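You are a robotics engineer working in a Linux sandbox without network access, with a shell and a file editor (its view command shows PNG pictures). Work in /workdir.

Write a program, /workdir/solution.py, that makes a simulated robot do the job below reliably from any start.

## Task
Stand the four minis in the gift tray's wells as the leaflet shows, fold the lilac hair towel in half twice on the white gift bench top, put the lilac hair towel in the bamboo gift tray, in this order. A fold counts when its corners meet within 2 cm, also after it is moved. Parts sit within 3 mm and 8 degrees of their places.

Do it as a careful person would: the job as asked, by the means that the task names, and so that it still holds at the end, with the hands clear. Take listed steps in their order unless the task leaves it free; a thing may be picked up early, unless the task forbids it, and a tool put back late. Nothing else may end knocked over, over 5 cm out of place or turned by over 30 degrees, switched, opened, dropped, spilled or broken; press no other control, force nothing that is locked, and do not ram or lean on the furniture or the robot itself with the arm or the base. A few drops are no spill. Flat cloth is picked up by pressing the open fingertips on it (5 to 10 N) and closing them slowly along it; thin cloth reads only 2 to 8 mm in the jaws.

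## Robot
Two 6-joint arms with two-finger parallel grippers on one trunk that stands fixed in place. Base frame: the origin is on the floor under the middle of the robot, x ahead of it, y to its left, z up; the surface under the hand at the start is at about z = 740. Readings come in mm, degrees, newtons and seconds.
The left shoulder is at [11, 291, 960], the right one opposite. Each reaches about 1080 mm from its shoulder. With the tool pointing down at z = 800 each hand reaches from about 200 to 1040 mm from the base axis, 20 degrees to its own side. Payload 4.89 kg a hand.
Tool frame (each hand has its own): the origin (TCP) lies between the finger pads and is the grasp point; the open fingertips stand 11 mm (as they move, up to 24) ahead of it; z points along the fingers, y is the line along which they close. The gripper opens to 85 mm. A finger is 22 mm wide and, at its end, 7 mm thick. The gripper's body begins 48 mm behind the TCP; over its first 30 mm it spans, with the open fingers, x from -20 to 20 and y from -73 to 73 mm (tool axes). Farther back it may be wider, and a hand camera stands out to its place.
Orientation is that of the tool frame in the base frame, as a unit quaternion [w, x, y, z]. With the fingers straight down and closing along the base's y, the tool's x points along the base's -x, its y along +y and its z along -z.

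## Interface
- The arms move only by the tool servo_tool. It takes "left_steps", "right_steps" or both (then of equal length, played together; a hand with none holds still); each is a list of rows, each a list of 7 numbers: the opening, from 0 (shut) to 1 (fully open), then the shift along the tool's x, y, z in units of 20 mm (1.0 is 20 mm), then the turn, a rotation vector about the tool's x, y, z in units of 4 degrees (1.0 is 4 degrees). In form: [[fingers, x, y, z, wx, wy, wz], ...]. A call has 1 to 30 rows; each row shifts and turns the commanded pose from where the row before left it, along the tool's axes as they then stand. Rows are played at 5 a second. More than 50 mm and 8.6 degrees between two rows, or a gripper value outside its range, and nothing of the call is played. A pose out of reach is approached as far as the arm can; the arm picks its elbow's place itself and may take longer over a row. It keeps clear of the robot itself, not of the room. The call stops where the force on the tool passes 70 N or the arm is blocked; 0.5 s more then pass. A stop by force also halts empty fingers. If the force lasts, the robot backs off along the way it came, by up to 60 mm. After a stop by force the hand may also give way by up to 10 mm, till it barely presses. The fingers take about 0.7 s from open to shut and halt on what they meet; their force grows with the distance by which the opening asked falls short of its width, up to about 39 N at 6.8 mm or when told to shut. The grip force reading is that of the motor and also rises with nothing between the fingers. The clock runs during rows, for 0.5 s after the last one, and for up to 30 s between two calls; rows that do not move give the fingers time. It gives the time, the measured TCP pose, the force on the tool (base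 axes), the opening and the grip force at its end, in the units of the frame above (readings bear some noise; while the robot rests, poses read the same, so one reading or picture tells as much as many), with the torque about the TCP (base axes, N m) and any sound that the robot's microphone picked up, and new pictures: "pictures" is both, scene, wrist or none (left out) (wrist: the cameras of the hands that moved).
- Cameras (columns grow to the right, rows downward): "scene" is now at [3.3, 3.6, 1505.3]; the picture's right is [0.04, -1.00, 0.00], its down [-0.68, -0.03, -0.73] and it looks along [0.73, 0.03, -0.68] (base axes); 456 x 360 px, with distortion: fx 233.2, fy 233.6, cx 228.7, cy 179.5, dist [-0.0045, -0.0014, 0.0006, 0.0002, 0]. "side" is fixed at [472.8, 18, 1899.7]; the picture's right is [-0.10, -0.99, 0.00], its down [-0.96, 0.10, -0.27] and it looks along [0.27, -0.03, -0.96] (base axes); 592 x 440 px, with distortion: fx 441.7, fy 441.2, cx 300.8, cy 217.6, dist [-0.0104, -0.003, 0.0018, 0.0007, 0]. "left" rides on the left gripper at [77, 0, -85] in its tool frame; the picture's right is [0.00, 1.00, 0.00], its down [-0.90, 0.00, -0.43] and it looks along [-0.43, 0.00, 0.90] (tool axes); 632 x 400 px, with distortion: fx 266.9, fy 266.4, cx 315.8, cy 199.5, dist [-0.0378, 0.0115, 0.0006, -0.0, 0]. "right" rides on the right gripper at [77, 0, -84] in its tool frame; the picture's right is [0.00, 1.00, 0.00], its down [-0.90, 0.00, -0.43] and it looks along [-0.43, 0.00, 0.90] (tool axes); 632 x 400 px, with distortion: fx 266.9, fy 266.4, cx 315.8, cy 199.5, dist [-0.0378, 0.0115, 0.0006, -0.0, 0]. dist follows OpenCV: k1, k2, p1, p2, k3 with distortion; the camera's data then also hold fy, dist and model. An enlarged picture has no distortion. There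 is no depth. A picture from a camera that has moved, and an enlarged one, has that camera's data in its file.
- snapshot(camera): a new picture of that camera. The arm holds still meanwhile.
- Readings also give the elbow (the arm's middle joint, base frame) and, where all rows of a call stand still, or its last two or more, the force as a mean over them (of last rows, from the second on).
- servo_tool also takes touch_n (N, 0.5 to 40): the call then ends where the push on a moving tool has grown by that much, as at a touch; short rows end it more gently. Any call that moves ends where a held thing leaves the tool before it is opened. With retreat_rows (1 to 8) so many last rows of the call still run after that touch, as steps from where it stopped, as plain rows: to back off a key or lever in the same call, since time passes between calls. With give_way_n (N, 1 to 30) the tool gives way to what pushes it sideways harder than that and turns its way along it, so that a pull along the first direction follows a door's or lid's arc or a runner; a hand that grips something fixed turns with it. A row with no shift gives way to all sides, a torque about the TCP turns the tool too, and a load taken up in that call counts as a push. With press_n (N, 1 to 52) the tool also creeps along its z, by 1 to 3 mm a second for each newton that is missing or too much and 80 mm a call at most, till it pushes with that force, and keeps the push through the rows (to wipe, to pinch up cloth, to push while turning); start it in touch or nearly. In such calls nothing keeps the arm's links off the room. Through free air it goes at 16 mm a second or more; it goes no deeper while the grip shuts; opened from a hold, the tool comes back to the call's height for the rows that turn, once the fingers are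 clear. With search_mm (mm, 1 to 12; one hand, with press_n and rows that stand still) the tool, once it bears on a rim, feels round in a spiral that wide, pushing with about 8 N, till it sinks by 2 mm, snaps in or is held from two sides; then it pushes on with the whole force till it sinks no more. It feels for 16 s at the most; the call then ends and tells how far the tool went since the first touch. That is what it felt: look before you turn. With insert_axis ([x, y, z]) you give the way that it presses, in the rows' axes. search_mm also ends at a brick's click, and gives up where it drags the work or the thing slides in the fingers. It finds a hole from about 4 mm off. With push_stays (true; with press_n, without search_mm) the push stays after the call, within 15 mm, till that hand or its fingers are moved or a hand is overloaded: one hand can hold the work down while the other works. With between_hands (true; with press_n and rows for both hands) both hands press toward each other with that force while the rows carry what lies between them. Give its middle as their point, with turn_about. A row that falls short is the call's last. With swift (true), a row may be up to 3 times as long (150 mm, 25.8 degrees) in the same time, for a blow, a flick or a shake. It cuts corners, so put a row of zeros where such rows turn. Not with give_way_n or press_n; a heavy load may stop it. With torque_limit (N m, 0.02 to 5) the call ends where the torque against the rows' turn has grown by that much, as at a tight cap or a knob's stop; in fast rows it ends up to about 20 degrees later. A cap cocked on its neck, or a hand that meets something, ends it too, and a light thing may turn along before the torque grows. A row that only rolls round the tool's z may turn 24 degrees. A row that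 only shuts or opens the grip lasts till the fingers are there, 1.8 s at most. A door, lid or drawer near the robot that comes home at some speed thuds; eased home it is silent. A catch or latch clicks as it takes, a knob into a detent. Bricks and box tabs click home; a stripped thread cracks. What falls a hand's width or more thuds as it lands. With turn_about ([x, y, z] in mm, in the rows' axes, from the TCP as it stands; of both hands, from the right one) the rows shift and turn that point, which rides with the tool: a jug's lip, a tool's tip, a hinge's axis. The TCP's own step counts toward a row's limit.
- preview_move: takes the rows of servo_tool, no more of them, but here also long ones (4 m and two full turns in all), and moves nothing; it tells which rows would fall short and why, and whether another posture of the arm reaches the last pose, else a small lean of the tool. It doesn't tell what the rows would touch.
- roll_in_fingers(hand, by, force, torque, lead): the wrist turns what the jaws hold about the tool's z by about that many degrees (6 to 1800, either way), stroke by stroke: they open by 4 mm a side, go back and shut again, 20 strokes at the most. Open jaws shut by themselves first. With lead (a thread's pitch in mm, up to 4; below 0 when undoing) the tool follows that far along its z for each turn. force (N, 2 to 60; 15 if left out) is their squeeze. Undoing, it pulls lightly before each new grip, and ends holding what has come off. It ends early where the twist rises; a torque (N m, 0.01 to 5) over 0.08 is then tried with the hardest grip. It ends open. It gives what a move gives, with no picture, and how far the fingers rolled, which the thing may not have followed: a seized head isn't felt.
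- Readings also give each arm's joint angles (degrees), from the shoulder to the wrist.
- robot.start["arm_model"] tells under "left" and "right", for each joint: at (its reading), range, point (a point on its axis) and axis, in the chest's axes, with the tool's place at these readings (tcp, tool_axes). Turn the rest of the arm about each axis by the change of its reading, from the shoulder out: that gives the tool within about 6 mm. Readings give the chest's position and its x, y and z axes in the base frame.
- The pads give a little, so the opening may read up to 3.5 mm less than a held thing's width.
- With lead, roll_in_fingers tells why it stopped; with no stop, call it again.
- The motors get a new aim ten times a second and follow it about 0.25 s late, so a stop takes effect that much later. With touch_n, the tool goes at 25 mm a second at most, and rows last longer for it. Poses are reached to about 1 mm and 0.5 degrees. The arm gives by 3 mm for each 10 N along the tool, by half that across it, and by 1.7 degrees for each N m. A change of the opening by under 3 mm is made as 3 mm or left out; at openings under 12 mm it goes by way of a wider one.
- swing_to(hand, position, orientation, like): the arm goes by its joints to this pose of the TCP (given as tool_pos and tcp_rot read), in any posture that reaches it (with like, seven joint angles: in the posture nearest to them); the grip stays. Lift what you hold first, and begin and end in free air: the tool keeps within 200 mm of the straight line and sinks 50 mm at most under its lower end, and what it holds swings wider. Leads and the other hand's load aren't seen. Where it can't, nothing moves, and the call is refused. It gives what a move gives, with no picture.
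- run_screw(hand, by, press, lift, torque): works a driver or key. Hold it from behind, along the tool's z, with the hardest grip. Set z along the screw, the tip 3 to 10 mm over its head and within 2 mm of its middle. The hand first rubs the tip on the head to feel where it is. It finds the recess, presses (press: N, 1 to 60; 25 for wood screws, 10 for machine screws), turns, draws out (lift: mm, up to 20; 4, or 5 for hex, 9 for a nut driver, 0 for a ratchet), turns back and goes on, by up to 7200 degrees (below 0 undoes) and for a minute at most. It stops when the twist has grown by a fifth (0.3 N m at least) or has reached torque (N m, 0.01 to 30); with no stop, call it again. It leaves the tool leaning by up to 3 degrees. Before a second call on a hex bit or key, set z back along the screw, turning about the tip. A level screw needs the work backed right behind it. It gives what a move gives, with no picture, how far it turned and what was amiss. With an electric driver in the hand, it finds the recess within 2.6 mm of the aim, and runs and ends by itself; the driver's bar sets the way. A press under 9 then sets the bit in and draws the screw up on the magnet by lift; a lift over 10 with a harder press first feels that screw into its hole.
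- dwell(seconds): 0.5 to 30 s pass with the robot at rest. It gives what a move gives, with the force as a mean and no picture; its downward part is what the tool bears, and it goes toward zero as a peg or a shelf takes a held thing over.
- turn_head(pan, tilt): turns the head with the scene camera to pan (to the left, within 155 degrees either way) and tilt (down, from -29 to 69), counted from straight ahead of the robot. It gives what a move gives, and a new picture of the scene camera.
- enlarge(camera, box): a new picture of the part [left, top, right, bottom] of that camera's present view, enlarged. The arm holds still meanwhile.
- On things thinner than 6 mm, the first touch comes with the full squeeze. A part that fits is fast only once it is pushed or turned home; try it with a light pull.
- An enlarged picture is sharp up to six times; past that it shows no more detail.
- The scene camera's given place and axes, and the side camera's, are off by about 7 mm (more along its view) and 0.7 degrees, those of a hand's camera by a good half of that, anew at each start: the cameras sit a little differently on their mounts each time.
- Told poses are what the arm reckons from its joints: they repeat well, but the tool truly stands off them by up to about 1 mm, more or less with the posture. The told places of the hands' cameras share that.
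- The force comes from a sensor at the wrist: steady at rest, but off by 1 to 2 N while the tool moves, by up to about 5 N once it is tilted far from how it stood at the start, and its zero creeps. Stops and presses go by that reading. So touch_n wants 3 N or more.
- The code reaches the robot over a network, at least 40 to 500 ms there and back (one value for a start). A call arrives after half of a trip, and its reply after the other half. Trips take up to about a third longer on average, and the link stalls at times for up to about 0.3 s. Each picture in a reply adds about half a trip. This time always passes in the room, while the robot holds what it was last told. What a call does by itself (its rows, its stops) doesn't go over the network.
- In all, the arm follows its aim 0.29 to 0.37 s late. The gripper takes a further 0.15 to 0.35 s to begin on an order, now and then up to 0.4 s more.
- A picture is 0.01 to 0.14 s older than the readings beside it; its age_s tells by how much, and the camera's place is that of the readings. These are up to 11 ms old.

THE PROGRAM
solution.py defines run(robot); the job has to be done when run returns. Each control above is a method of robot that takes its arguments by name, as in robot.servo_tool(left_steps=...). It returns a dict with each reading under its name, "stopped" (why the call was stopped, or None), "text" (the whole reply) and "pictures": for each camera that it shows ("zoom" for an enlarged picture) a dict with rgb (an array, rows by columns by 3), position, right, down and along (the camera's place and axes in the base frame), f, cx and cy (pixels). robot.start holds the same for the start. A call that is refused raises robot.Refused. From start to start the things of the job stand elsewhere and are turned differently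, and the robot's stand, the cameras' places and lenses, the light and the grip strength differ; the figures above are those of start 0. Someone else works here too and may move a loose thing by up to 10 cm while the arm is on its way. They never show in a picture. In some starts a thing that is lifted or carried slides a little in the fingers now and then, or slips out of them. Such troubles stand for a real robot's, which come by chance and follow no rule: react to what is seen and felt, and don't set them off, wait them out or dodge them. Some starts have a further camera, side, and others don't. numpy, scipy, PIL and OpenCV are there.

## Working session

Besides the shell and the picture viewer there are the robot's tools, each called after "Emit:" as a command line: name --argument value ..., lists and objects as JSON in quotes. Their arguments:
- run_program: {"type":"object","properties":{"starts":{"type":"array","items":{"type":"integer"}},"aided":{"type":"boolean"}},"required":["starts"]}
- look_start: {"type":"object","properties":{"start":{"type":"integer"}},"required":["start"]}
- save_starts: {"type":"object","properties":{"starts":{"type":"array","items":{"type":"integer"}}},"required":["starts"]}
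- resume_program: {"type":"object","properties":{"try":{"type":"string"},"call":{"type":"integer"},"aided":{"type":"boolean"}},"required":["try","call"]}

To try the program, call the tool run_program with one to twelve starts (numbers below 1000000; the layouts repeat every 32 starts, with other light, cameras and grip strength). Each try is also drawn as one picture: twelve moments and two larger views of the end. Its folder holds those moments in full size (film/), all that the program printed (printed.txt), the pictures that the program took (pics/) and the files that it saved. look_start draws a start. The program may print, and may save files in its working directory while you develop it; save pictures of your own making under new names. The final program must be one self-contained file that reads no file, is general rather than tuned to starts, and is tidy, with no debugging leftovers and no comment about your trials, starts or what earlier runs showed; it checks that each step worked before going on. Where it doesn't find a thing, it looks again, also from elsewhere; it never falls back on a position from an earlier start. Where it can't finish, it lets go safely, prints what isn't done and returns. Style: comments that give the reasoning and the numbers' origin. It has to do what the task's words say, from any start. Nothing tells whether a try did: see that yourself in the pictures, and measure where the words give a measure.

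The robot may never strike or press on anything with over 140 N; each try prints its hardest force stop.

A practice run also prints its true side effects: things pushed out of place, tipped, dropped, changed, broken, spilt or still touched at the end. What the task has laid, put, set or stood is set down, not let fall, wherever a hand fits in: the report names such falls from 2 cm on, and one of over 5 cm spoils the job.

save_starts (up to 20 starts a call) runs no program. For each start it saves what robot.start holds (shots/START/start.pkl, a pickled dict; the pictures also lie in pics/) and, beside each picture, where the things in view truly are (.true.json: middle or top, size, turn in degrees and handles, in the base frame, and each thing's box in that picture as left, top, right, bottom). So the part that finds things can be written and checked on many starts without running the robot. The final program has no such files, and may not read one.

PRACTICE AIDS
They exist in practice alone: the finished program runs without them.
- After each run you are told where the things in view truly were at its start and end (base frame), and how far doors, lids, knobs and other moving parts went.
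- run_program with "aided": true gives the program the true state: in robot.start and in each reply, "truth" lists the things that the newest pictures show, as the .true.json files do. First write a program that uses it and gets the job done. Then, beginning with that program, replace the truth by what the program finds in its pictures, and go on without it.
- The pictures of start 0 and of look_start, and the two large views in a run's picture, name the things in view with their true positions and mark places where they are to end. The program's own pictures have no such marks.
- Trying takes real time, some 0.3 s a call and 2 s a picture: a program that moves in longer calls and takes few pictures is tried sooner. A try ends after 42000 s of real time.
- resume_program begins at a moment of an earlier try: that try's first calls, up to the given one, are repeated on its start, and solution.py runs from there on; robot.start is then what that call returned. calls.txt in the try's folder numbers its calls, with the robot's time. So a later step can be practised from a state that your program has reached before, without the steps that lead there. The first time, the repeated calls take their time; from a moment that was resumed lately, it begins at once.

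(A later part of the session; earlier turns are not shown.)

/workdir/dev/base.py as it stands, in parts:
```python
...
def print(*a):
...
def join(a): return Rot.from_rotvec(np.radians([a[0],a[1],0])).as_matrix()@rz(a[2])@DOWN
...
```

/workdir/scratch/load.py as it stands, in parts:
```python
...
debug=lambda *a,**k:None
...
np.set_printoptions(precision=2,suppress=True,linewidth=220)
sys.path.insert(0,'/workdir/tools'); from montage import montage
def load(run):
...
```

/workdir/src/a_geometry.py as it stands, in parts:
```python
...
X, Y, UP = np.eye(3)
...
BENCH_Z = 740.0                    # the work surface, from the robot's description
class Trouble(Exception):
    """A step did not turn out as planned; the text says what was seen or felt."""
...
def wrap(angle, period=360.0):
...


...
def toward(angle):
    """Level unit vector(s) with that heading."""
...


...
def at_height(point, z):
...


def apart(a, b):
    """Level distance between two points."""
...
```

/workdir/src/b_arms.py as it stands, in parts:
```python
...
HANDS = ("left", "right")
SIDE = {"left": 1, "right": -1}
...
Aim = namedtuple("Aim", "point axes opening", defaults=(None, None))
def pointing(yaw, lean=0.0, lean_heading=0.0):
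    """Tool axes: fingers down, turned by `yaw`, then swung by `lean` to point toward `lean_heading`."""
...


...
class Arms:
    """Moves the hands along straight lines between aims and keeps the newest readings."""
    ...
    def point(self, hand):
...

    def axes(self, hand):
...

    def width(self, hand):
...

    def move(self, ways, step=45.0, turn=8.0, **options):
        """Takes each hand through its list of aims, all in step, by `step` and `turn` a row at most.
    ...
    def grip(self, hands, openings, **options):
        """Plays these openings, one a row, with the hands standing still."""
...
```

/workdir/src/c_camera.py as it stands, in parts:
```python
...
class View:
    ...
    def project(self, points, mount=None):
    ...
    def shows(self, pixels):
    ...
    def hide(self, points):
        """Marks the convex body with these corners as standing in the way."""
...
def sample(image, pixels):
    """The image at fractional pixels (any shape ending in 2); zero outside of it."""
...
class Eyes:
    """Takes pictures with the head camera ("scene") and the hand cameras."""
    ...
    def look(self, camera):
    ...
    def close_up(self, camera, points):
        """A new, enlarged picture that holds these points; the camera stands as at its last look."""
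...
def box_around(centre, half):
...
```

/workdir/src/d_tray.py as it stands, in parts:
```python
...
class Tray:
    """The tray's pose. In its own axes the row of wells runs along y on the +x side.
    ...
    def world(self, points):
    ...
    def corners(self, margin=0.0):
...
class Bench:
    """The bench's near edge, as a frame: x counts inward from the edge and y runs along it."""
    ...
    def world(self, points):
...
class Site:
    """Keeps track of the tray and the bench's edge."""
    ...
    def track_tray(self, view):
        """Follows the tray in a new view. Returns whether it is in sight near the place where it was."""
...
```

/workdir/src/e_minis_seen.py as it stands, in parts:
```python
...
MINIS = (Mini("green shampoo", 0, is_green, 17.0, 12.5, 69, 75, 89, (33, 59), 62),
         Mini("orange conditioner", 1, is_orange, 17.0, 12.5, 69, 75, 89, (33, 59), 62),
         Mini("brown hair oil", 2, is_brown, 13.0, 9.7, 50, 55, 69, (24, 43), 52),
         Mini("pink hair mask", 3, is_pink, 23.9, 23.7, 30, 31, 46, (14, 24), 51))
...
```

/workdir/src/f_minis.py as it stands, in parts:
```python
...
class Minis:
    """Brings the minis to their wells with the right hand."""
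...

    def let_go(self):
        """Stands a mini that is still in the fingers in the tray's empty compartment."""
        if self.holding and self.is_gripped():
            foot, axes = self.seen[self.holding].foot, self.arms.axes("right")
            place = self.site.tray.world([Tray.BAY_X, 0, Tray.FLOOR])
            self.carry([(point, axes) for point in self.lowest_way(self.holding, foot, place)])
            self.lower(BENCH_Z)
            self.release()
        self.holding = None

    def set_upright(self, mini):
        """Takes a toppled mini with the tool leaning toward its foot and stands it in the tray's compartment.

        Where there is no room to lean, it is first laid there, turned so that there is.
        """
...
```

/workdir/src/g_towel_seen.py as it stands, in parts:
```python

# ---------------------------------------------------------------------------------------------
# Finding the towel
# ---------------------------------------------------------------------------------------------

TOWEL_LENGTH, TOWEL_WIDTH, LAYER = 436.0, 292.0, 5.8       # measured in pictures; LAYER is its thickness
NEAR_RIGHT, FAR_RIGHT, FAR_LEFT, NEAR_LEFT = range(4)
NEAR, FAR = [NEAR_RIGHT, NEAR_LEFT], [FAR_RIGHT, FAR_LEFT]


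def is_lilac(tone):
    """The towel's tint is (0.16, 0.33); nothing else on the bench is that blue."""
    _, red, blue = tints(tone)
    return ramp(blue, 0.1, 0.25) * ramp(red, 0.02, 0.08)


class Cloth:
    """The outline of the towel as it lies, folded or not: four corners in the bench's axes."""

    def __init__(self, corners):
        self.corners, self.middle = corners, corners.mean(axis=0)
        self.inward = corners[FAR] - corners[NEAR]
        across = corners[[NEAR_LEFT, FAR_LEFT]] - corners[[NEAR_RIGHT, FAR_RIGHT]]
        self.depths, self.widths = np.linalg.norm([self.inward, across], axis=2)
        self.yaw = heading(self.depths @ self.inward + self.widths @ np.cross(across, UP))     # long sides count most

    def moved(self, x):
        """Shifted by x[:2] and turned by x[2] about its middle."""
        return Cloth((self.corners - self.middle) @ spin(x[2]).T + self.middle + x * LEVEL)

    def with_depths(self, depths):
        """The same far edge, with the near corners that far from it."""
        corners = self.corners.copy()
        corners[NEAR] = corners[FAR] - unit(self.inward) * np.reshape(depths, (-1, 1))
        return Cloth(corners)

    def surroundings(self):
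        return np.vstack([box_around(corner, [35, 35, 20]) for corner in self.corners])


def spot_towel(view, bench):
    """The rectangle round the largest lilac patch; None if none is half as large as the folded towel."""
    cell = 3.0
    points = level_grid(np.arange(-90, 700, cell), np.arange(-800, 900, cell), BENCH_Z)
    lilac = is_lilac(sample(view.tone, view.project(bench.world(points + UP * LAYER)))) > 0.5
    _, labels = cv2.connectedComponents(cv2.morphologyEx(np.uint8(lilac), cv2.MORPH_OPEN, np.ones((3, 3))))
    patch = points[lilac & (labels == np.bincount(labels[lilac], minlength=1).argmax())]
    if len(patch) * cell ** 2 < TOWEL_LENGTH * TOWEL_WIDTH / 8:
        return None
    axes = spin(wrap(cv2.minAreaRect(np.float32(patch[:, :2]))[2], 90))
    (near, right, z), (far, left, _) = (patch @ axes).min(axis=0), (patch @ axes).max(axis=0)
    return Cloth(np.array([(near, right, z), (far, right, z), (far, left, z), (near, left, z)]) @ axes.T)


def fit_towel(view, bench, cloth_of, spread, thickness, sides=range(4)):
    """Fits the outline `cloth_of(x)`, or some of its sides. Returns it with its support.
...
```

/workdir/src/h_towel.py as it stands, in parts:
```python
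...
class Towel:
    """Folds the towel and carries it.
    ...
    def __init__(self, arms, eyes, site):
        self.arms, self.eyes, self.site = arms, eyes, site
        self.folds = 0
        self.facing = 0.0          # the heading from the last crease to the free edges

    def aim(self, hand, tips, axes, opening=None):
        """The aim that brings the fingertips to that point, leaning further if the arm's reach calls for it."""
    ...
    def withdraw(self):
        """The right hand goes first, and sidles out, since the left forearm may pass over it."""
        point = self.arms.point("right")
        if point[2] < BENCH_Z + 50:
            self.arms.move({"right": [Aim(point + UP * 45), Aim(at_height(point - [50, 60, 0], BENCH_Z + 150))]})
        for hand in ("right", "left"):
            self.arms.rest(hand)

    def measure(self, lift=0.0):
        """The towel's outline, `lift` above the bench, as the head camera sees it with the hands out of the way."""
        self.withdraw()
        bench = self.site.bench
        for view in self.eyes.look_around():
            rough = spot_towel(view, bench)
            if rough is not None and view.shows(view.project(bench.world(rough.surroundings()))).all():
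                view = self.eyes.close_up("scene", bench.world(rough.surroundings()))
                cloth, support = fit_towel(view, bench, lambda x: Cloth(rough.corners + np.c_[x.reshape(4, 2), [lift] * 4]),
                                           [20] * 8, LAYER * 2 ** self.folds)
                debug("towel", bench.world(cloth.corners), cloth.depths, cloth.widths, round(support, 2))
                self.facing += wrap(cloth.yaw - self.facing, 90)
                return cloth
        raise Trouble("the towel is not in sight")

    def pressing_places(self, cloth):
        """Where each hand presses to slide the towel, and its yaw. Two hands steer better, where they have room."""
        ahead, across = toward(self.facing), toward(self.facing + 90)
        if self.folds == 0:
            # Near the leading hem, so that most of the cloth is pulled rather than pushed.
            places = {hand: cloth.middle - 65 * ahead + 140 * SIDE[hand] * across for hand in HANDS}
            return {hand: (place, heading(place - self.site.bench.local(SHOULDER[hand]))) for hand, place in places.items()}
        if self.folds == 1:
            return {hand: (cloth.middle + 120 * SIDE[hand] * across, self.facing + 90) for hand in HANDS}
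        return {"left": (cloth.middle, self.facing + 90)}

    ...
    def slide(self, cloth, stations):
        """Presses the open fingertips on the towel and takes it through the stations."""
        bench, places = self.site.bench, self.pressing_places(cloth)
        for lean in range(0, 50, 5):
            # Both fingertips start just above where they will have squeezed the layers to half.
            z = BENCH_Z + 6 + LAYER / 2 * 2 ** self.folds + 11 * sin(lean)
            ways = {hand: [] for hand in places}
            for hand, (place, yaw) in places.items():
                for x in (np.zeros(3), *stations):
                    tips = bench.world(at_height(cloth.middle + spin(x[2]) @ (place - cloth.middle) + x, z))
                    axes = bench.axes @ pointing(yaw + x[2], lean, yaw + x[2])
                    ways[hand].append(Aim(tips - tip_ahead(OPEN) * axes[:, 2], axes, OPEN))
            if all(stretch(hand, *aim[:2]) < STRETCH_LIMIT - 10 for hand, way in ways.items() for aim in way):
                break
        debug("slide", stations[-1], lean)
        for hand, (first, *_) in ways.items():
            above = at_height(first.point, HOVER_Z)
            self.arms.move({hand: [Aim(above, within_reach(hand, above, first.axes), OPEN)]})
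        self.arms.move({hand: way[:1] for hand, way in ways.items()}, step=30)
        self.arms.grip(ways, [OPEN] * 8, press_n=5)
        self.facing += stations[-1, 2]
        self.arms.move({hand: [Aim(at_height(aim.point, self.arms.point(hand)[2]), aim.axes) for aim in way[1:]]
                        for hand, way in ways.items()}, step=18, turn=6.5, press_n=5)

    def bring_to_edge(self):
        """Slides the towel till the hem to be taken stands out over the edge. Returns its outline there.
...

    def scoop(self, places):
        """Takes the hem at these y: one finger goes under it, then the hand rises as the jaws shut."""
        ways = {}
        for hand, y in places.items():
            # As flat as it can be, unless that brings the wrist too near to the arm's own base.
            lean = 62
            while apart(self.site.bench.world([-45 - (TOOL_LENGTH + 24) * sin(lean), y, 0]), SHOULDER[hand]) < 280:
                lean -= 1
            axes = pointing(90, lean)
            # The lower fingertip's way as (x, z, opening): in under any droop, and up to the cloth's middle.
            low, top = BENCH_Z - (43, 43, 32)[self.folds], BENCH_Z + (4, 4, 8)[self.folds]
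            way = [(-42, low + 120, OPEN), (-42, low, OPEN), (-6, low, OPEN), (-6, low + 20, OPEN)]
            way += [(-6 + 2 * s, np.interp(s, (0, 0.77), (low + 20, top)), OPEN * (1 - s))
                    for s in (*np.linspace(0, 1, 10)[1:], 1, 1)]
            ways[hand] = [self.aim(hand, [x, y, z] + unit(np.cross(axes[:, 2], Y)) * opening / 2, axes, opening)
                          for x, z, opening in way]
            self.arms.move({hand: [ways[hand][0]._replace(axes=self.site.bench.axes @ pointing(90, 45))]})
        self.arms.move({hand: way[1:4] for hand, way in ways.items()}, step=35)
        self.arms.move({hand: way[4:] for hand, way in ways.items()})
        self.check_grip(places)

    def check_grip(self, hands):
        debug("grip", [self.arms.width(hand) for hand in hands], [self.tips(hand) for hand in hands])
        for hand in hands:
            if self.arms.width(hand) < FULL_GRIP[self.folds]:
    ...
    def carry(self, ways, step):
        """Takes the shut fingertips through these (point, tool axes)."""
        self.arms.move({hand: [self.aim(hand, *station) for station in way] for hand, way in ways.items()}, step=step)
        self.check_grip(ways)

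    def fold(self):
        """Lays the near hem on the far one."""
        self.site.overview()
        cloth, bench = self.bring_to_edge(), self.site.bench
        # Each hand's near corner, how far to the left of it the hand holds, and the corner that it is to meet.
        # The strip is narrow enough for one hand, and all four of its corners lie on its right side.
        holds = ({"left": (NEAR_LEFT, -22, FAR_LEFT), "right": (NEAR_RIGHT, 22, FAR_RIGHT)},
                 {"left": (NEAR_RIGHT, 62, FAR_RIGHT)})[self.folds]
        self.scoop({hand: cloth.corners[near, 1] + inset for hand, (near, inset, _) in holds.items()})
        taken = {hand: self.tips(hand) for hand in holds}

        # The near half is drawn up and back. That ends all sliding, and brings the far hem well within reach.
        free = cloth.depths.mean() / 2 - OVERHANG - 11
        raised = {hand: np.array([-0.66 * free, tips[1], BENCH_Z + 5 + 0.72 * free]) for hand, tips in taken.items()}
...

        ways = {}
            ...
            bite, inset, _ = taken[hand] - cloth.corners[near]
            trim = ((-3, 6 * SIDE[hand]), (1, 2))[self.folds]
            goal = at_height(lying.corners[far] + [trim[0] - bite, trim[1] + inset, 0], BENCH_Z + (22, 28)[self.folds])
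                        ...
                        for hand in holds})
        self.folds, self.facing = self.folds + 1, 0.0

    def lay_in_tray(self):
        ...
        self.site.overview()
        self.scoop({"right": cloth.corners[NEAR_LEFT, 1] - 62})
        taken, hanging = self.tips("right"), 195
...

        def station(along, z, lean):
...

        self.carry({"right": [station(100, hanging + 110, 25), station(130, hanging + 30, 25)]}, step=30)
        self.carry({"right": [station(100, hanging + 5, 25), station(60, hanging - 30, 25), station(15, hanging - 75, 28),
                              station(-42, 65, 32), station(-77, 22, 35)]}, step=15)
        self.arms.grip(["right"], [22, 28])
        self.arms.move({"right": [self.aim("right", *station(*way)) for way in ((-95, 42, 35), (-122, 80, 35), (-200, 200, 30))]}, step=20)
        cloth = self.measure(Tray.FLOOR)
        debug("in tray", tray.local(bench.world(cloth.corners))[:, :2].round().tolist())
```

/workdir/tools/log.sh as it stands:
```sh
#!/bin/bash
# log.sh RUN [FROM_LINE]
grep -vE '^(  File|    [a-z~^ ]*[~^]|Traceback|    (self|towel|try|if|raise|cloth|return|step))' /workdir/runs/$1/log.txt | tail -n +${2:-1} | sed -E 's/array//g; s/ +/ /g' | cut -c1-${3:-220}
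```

Emit:
run_program --starts '[14,2,137]' --aided true

```text
start 14: the program ran to its end; ended at 303 s after 134 calls; force stops 0; side effects: none; picture: runs/020_start14/film.png
truly, at the start (base frame, mm): bamboo gift tray middle [788.0, -114.0, 756.0], turned -89.0 degrees; green mini shampoo bottle middle [852.0, -365.0, 784.0], turned 55.0 degrees; orange mini conditioner bottle middle [786.0, -411.0, 784.0], turned -116.0 degrees; brown mini hair oil bottle middle [741.0, -324.0, 774.0], turned 116.0 degrees; pink mini hair mask jar middle [673.0, -324.0, 763.0], turned -108.0 degrees; lilac hair towel middle [842.0, 342.0, 743.0], its own corners [[661.0, 153.0, 743.0], [948.0, 101.0, 743.0], [1027.0, 532.0, 743.0], [732.0, 583.0, 745.0]], 99% lying open; white gift bench top top [910.0, 100.0, 740.0], turned -90.0 degrees; bamboo gift tray top [787.0, -82.0, 746.0], turned -89.0 degrees
truly, at the end (base frame, mm): bamboo gift tray middle [788.0, -114.0, 756.0], turned -89.0 degrees; green mini shampoo bottle middle [852.0, -365.0, 784.0], turned 55.0 degrees; orange mini conditioner bottle middle [786.0, -411.0, 784.0], turned -116.0 degrees; brown mini hair oil bottle middle [741.0, -324.0, 774.0], turned 116.0 degrees; pink mini hair mask jar middle [673.0, -324.0, 763.0], turned -108.0 degrees; lilac hair towel middle [796.0, -72.0, 758.0], its own corners [[682.0, -10.0, 760.0], [697.0, -11.0, 769.0], [680.0, -22.0, 749.0], [682.0, -12.0, 754.0]], 26% lying open; white gift bench top top [910.0, 100.0, 740.0], turned -90.0 degrees; bamboo gift tray top [787.0, -82.0, 746.0], turned -89.0 degrees

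start 2: the program ran to its end; ended at 163 s after 64 calls; force stops 0; side effects: gift towel is still touched; picture: runs/020_start2/film.png
truly, at the start (base frame, mm): bamboo gift tray middle [880.0, -323.0, 756.0], turned -179.0 degrees; green mini shampoo bottle middle [825.0, -618.0, 784.0], turned 72.0 degrees; orange mini conditioner bottle middle [753.0, -571.0, 784.0], turned -126.0 degrees; brown mini hair oil bottle middle [934.0, -572.0, 774.0], turned 178.0 degrees; pink mini hair mask jar middle [859.0, -541.0, 763.0], turned 100.0 degrees; lilac hair towel middle [880.0, 70.0, 743.0], its own corners [[698.0, -118.0, 743.0], [985.0, -171.0, 743.0], [1065.0, 260.0, 743.0], [771.0, 312.0, 745.0]], 99% lying open; white gift bench top top [960.0, -100.0, 740.0], turned -90.0 degrees; bamboo gift tray top [912.0, -323.0, 746.0], turned -179.0 degrees
truly, at the end (base frame, mm): bamboo gift tray middle [880.0, -323.0, 756.0], turned -179.0 degrees; green mini shampoo bottle middle [825.0, -618.0, 784.0], turned 72.0 degrees; orange mini conditioner bottle middle [753.0, -571.0, 784.0], turned -126.0 degrees; brown mini hair oil bottle middle [934.0, -572.0, 774.0], turned 178.0 degrees; pink mini hair mask jar middle [859.0, -541.0, 763.0], turned 100.0 degrees; lilac hair towel middle [872.0, 151.0, 747.0], its own corners [[660.0, 70.0, 749.0], [657.0, 81.0, 743.0], [1092.0, 90.0, 743.0], [1088.0, 80.0, 749.0]], 51% lying open; white gift bench top top [960.0, -100.0, 740.0], turned -90.0 degrees; bamboo gift tray top [912.0, -323.0, 746.0], turned -179.0 degrees
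aths.items()}, options):
       ~~~~~~~~~^^^^^^^^^^^^^^^^^^^^^^^^^^^^^^^^^^^^^^^^^^^^^^^^^^^^^^^^^^^^^^^^^^^^^^^^^
  File "solution.py", line 218, in play
    raise Trouble(f"the {hand} hand fell short of {np.round(path[-1].point)}")
<run_path>.Trouble: the right hand fell short of [701.  91. 890.]

start 137: the program ran to its end; ended at 298 s after 132 calls; force stops 0; side effects: none; picture: runs/020_start137/film.png
truly, at the start (base frame, mm): bamboo gift tray middle [837.0, -249.0, 756.0], turned -89.0 degrees; green mini shampoo bottle middle [693.0, -440.0, 784.0], turned 82.0 degrees; orange mini conditioner bottle middle [665.0, -387.0, 784.0], turned -174.0 degrees; brown mini hair oil bottle middle [851.0, -450.0, 774.0], turned 77.0 degrees; pink mini hair mask jar middle [927.0, -435.0, 763.0], turned -15.0 degrees; lilac hair towel middle [880.0, 218.0, 743.0], its own corners [[777.0, -23.0, 743.0], [1064.0, 30.0, 743.0], [986.0, 462.0, 743.0], [692.0, 405.0, 745.0]], 99% lying open; white gift bench top top [910.0, 0.0, 740.0], turned -90.0 degrees; bamboo gift tray top [837.0, -218.0, 746.0], turned -89.0 degrees
truly, at the end (base frame, mm): bamboo gift tray middle [837.0, -249.0, 756.0], turned -89.0 degrees; green mini shampoo bottle middle [693.0, -440.0, 784.0], turned 82.0 degrees; orange mini conditioner bottle middle [665.0, -387.0, 784.0], turned -174.0 degrees; brown mini hair oil bottle middle [851.0, -450.0, 774.0], turned 77.0 degrees; pink mini hair mask jar middle [927.0, -435.0, 763.0], turned -15.0 degrees; lilac hair towel middle [846.0, -209.0, 758.0], its own corners [[733.0, -143.0, 759.0], [748.0, -145.0, 768.0], [732.0, -156.0, 749.0], [734.0, -148.0, 754.0]], 26% lying open; white gift bench top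 top [910.0, 0.0, 740.0], turned -90.0 degrees; bamboo gift tray top [837.0, -218.0, 746.0], turned -89.0 degrees
```

```bash
cd /workdir && tools/log.sh 020_start137 5 170; tools/log.sh 020_start2 | grep -E 'tool_pos|elbow|reach|slide'; tools/log.sh 020_start14 | grep -E 'true|hem|tray' | tail -n +3
```

```text
[c29 p13 t56] towel [[612,-16],[906,-13],[901,422],[603,419]] [293. 298.] [435. 435.] 0.97 
 true [[607,-15,743],[906,-14,743],[901,425,743],[603,419,744]] 746.0
[c29 p13 t56] hem [12.3 3.1] -0.8152794700681198
[c29 p13 t56] slide [-32.7 -2.7 -0.8] 0
[c40 p15 t81] towel [[571,-17],[871,-18],[871,418],[569,419]] [300. 303.] [435. 435.] 0.97 
 true [[574,-16,731],[870,-19,743],[872,421,743],[573,419,738]] 745.0
[c40 p15 t81] hem [-22.6 -26.5] -0.023609058407153327
[c44 p15 t95] grip [2.8, 2.8] [([ -3.9, 396.3, 744. ]), ([ -3.9, 5.9, 744.5])]
[c45 p15 t97] grip [2.8, 2.8] [([-74.8, 396.1, 825.5]), ([-74.3, 6. , 824.8])]
[c46 p16 t97] towel [[670,-16],[770,-16],[768,419],[668,419]] [5. 2. 0.] 0.71 
 true [[513,-11,851],[769,-17,743],[768,422,743],[512,415,852]] 852.0
[c47 p16 t102] grip [2.8, 2.8] [([143.6, 403. , 761. ]), ([148.6, 2. , 761.8])]
[c57 p20 t118] towel [[630,-17],[772,-17],[773,417],[628,423]] [142. 146.] [439. 434.] 0.93 
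 true [[780,-16,751],[769,-17,743],[768,422,743],[777,418,749]] 760.0
[c57 p20 t118] slide [121.8 -1.5 -90. ] 5
[c69 p22 t151] towel [[608,129],[1040,129],[1042,279],[609,273]] [432. 433.] [144. 150.] 0.84 
 true [[609,119,751],[608,129,743],[1045,139,743],[1042,131,749]] 760.0
[c69 p22 t151] hem [7.7 8.5] -0.34945435046194007
[c69 p22 t151] slide [-33.1 -2.8 -0.3] 5
[c81 p24 t179] towel [[567,127],[1007,125],[1010,276],[573,270]] [440. 437.] [144. 151.] 0.84 
 true [[577,118,741],[579,128,732],[1012,134,743],[1008,126,749]] 760.0
[c81 p24 t179] hem [-25.3 -23.4] -0.09412922353914155
[c84 p24 t189] grip [5.3] [([ -3.4, 187.7, 746.6])]
[c85 p24 t191] grip [4.8] [([-119.2, 187.7, 873.5])]
[c86 p25 t191] towel [[735,123],[835,122],[838,273],[738,272]] [ 3. -3. 0.] 0.94 
 true [[470,119,895],[455,131,881],[839,132,743],[835,123,749]] 899.0
[c87 p25 t195] grip [4.8] [([213.8, 187.6, 767.7])]
[c95 p29 t206] towel [[619,128],[850,116],[844,270],[620,266]] [231. 224.] [138. 154.] 0.85 
 true [[856,121,752],[841,126,763],[849,132,743],[846,124,747]] 780.0
[c95 p29 t206] slide [ -15.1 0. -179.5] 0
[c103 p31 t227] towel [[614,102],[823,129],[799,270],[582,252]] [211. 218.] [153. 143.] 0.8 
 true [[589,251,753],[605,251,763],[595,240,743],[597,249,748]] 777.0
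[c103 p31 t227] slide [ 6.9 0. -7.6] 0
[c111 p33 t241] towel [[606,113],[824,113],[815,258],[601,264]] [218. 215.] [152. 145.] 0.79 
 true [[605,265,753],[621,262,763],[610,253,743],[613,261,748]] 777.0
[c111 p33 t241] hem [5.4 0.5] -0.3539628332200664
[c111 p33 t241] slide [-28. 0. -0.4] 0
[c119 p35 t258] towel [[580,112],[797,111],[791,256],[575,264]] [217. 216.] [152. 145.] 0.77 
 true [[579,264,753],[596,262,763],[584,252,742],[587,261,748]] 777.0
[c119 p35 t258] hem [-20.6 -23.9] 0.10744854997523134
[c124 p37 t274] grip [9.2] [([ -3.8, 201.6, 749.9])]
[c125 p37 t278] grip [8.7] [([ 58.6, 164.8, 1052.7])]
[c126 p37 t282] grip [8.7] [([ 367.8, -199.5, 969.2])]
[c127 p37 t288] grip [8.7] [([ 159.3, -203.4, 769.3])]
[c132 p39 t297] towel [[725,-291],[959,-272],[950,-129],[732,-140]] [235. 219.] [151. 143.] 0.83 
 true [[733,-143,759],[748,-145,768],[732,-156,749],[734,-148,754]] 784.0
[c132 p39 t297] in tray [[40.0, -113.0], [24.0, 121.0], [-118.0, 114.0], [-111.0, -104.0]]
[c132 p39 t297] end, real 1403
[c17 p11 t32] slide [-80.1 78.9 10.1] 0
[c29 p13 t68] slide [-30.9 0.7 -0.2] 0
[c58 p20 t139] slide [120.5 0. -90.6] 25
left_tool_pos: [988.9, 149.1, 760.0]
left_elbow: [459.0, 348.0, 1086.0]
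right_tool_pos: [750.1, 151.9, 763.3]
right_elbow: [369.0, -197.0, 1148.9]
right hand out of reach, approached as far as the arm can: row 1 (row 1: the arm would meet the other arm; short by 16.0 mm and 0.0 degrees)
[c30 p13 t59] hem [7.7 2.6] -0.2607272004006731
 true [[576,107,736],[872,106,743],[872,544,743],[574,541,737]] 746.0
[c42 p15 t86] hem [-20.6 -25.7] -0.24324894950393627
 true [[516,110,845],[772,109,743],[768,547,743],[513,538,851]] 851.0
 true [[782,109,749],[772,109,743],[768,547,743],[778,543,749]] 760.0
 true [[609,150,749],[608,159,743],[1043,169,743],[1039,159,749]] 759.0
[c71 p22 t161] hem [6.6 8.1] -0.5046492829084173
 true [[577,151,742],[579,161,733],[1011,163,743],[1007,154,749]] 760.0
[c83 p24 t189] hem [-25.7 -20.1] 0.4037780091931893
 true [[457,155,889],[451,166,880],[835,161,743],[831,151,749]] 899.0
 true [[846,150,753],[834,155,763],[841,161,743],[837,151,748]] 779.0
 true [[592,262,753],[605,260,763],[596,250,743],[598,260,748]] 775.0
 true [[608,271,753],[621,269,763],[611,259,743],[614,270,748]] 776.0
[c113 p33 t252] hem [3.2 4.7] -0.16254914500146356
 true [[581,273,753],[594,270,762],[584,261,743],[588,271,748]] 776.0
[c121 p35 t266] hem [-25.3 -21.1] 0.41694834029519257
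 true [[682,-10,760],[697,-11,769],[680,-22,749],[682,-12,754]] 782.0
[c134 p39 t302] in tray [[42.0, -108.0], [24.0, 122.0], [-120.0, 109.0], [-108.0, -129.0]]
```

```bash
cd /workdir && python3 - <<'EOF'
import sys; sys.path.insert(0,'/workdir/tools'); from sub import sub
g='g_towel_seen.py'; h='h_towel.py'
sub(g,'''def spot_towel(view, bench):
    """The rectangle round the largest lilac patch; None if none is half as large as the folded towel."""''','''def spot_towel(view, bench):
    """The rectangle round the largest lilac patch; None if there is none of 15 square centimetres."""''')
sub(g,'''    lilac = is_lilac(sample(view.tone, view.project(bench.world(points + UP * LAYER)))) > 0.5
    _, labels = cv2.connectedComponents(cv2.morphologyEx(np.uint8(lilac), cv2.MORPH_OPEN, np.ones((3, 3))))
    patch = points[lilac & (labels == np.bincount(labels[lilac], minlength=1).argmax())]
    if len(patch) * cell ** 2 < TOWEL_LENGTH * TOWEL_WIDTH / 8:''','''    pixels = view.project(bench.world(points + UP * LAYER))
    lilac = np.uint8((is_lilac(sample(view.tone, pixels)) > 0.5) & view.shows(pixels))
    _, labels = cv2.connectedComponents(cv2.morphologyEx(lilac, cv2.MORPH_OPEN, np.ones((3, 3))))
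    patch = points[labels == 1 + np.bincount(labels.ravel(), minlength=2)[1:].argmax()]
    if len(patch) * cell ** 2 < 1500:''')
sub(g,'''    def surroundings(self):
        return np.vstack([box_around(corner, [35, 35, 20]) for corner in self.corners])''','''    def surroundings(self, margin=35):
        return np.vstack([box_around(corner + UP * 15, [margin, margin, 15]) for corner in self.corners])

    @property
    def folds(self):
        """Each fold halves the area."""
        return int(np.clip(round(np.log2(np.prod(SIZES[0]) / self.depths.mean() / self.widths.mean())), 0, 2))

    @property
    def misfit(self):
        """By how much a side differs at most from that of a towel that is folded true."""
        return np.abs(sorted([self.depths, self.widths], key=sum) - SIZES[self.folds][:, None]).max()''')
sub(g,'''TOWEL_LENGTH, TOWEL_WIDTH, LAYER = 436.0, 292.0, 5.8       # measured in pictures; LAYER is its thickness''','''# Measured in pictures: the towel's sides after 0, 1 and 2 folds, and the thickness of one layer.
SIZES, LAYER = np.array([(295, 435), (144, 435), (146, 220)]), 5.8''')
sub(h,'''        self.folds = 0
        self.facing = 0.0          # the heading from the last crease to the free edges
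''','''        self.folds = 0             # as last seen
        self.facing = [0.0] * 3    # for each number of folds, the heading from the crease to the free edges
        self.holding = ()          # the hands that have shut on the towel
''')
sub(h,'''        point = self.arms.point("right")
        if point[2] < BENCH_Z + 50:
            self.arms.move({"right": [Aim(point + UP * 45), Aim(at_height(point - [50, 60, 0], BENCH_Z + 150))]})
''','''        point = self.arms.point("right")
        if point[2] < BENCH_Z + 150 and apart(point, self.arms.point("left")) < 320:
            self.arms.move({"right": [Aim(at_height(point - [110, 60, 0], BENCH_Z + 150))]})
''')
sub(h,'''                view = self.eyes.close_up("scene", bench.world(rough.surroundings()))
''','''                view, self.folds = self.eyes.close_up("scene", bench.world(rough.surroundings())), rough.folds
''')
sub(h,'''                self.facing += wrap(cloth.yaw - self.facing, 90)
                return cloth
        raise Trouble("the towel is not in sight")
''','''                if cloth.misfit > 25 or support < 0.5:
                    raise Trouble(f"the towel lies rumpled or askew: its sides are up to {cloth.misfit:.0f} mm off")
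                self.facing[self.folds] += wrap(cloth.yaw - self.facing[self.folds], 90)
                return cloth
        raise Trouble("the towel is not in sight")

    def check_unmoved(self, cloth):
        """The hands cover much of the towel by now, so only lilac outside its old outline counts against it."""
        view = self.eyes.look("scene")
        view.hide(self.site.bench.world(cloth.surroundings(10)))
        if spot_towel(view, self.site.bench) is not None:
            raise Trouble("the towel is not where it was")
''')
sub(h,'''        ahead, across = toward(self.facing), toward(self.facing + 90)
''','''        yaw = self.facing[self.folds] + 90
        ahead, across = toward(yaw - 90), toward(yaw)
''')
sub(h,'''            return {hand: (cloth.middle + 120 * SIDE[hand] * across, self.facing + 90) for hand in HANDS}
        return {"left": (cloth.middle, self.facing + 90)}''','''            # 280 apart, the wrists stay clear of each other when one hand is behind the other.
            return {"left": (cloth.middle + 120 * across, yaw), "right": (cloth.middle - 160 * across, yaw)}
        return {"left": (cloth.middle, yaw)}''')
sub(h,'''        self.arms.move({hand: way[:1] for hand, way in ways.items()}, step=30)
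''','''        self.check_unmoved(cloth)
        self.arms.move({hand: way[:1] for hand, way in ways.items()}, step=30)
''')
sub(h,'self.facing += stations[-1, 2]','self.facing[self.folds] += stations[-1, 2]')
sub(h,'''step=18, turn=6.5, press_n=5)
''','''step=18, turn=6.5, press_n=5)
        self.arms.move({hand: [Aim(self.arms.point(hand) + UP * 35)] for hand in ways})
''')
sub(h,'def scoop(self, places):','def scoop(self, cloth, places):')
sub(h,'''        self.arms.move({hand: way[1:4] for hand, way in ways.items()}, step=35)
        self.arms.move({hand: way[4:] for hand, way in ways.items()})
        self.check_grip(places)

    def check_grip(self, hands):
        debug("grip", [self.arms.width(hand) for hand in hands], [self.tips(hand) for hand in hands])
        for hand in hands:''','''        self.check_unmoved(cloth)
        self.holding = tuple(places)
        self.arms.move({hand: way[1:4] for hand, way in ways.items()}, step=35)
        self.arms.move({hand: way[4:] for hand, way in ways.items()})
        self.check_grip()

    def check_grip(self):
        debug("grip", [self.arms.width(hand) for hand in self.holding])
        for hand in self.holding:''')
sub(h,'self.check_grip(ways)','self.check_grip()')
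sub(h,'self.scoop({hand: cloth','self.scoop(cloth, {hand: cloth')
sub(h,'self.scoop({"right"','self.scoop(cloth, {"right"')
sub(h,'((-3, 6 * SIDE[hand]), (1, 2))','((-11, 5.5 + 5.5 * SIDE[hand]), (9, 2))')
sub(h,'''    def fold(self):''','''    def fold_to(self, folds):
        self.measure()
        if self.folds < folds:
            self.fold()
            self.measure()
        if self.folds < folds:
            raise Trouble("the towel has not stayed folded")

    def fold(self):''')
sub(h,'''        self.folds, self.facing = self.folds + 1, 0.0
''','''        self.holding = ()
''')
sub(h,'''        taken = {hand: self.tips(hand) for hand in holds}
''','''        taken = {hand: self.tips(hand) for hand in holds}
        self.facing[self.folds + 1] = 0.0
''')
sub(h,'''        self.carry({"right": [station(100, hanging + 110, 25), station(130, hanging + 30, 25)]}, step=30)
''','''        self.carry({"right": [station(100, hanging + 110, 25)]}, step=30)
        self.site.track_tray(self.eyes.close_up("scene", tray.corners(110)))
        self.eyes.look("right")
        self.carry({"right": [station(130, hanging + 30, 25)]}, step=30)
''')
sub(h,'station(-42, 65, 32), station(-77, 22, 35)','station(-45, 65, 32), station(-81, 22, 35)')
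sub(h,'((-95, 42, 35), (-122, 80, 35)','((-99, 42, 35), (-126, 80, 35)')
sub(h,'''        cloth = self.measure(Tray.FLOOR)
''','''        self.holding = ()
        cloth = self.measure(Tray.FLOOR)
''')
open('/workdir/src/h_towel.py','a').write('''
    def let_go(self):
        """Lays what the hands hold on the bench, or leaves it at the edge if it has not been lifted yet."""
        hands, self.holding = self.holding, ()
        tips = {hand: self.tips(hand) for hand in hands}
        if any(x > 0 or z > BENCH_Z + 20 for x, _, z in tips.values()):
            self.arms.move({hand: [self.aim(hand, [max(x, 100), y, height], pointing(90)) for height in (z + 30, BENCH_Z + 45)]
                            for hand, (x, y, z) in tips.items()}, step=20)
            self.arms.grip(hands, [20, 45])
        elif hands:
            self.arms.move({hand: [self.aim(hand, [x, y, z], self.site.bench.axes.T @ self.arms.axes(hand), 40) for x in (-10, -60)]
                            for hand, (_, y, z) in tips.items()}, step=5)
        self.withdraw()
''')
open('/workdir/src/y_run.py','w').write('''

# ---------------------------------------------------------------------------------------------
# The job
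# ---------------------------------------------------------------------------------------------

def works(action):
    try:
        action()
    except Trouble as trouble:
        print(f"Trouble: {trouble}.")
        debug("TROUBLE", trouble)
        return False
    return True


def run(robot):
    arms = Arms(robot)
    eyes = Eyes(arms)
    site = Site(arms, eyes)
    minis, towel = Minis(arms, eyes, site), Towel(arms, eyes, site)
    steps = [("find the tray", site.survey, minis.let_go),
             *((f"stand the {mini.name} in its well", partial(minis.stand, mini), minis.let_go) for mini in MINIS),
             ("fold the towel once", partial(towel.fold_to, 1), towel.let_go),
             ("fold it again", partial(towel.fold_to, 2), towel.let_go),
             ("lay it in the tray", towel.lay_in_tray, towel.let_go)]
    for index, (_, step, let_go) in enumerate(steps):
        # Each step begins by looking, so it can take over from a try that went wrong.
        for _ in range(3):
            if works(step):
                break
            works(let_go)
        else:
            works(towel.withdraw)
            print("Not done: " + "; ".join(name for name, _, _ in steps[index:]) + ".")
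            return
    print("Done.")
''')
EOF
python3 tools/build.py dev; cat > scratch/t6.py <<'EOF'
exec(open('/workdir/scratch/load.py').read())
V=load('020_start137'); b=Bench(600,0)
for i in (10,12,14,19,21,23,28,30,34):
    r=spot_towel(V[i],b); c,s=fit_towel(V[i+1],b,lambda x:Cloth(r.corners+np.c_[x.reshape(4,2),[0]*4]),[20]*8,LAYER*2**r.folds)
    V[i].hide(b.world(c.surroundings(10))); print(i,r.folds,round(c.misfit),s,spot_towel(V[i],b))
EOF
python3 scratch/t6.py
```

```text
1618 lines
10 0 15 0.975 None
12 0 3 0.975 None
14 0 8 0.97 None
19 1 4 0.925 None
21 1 6 0.845 None
23 1 7 0.845 None
28 2 11 0.855 None
30 2 9 0.785 None
34 2 6 0.77 None
```

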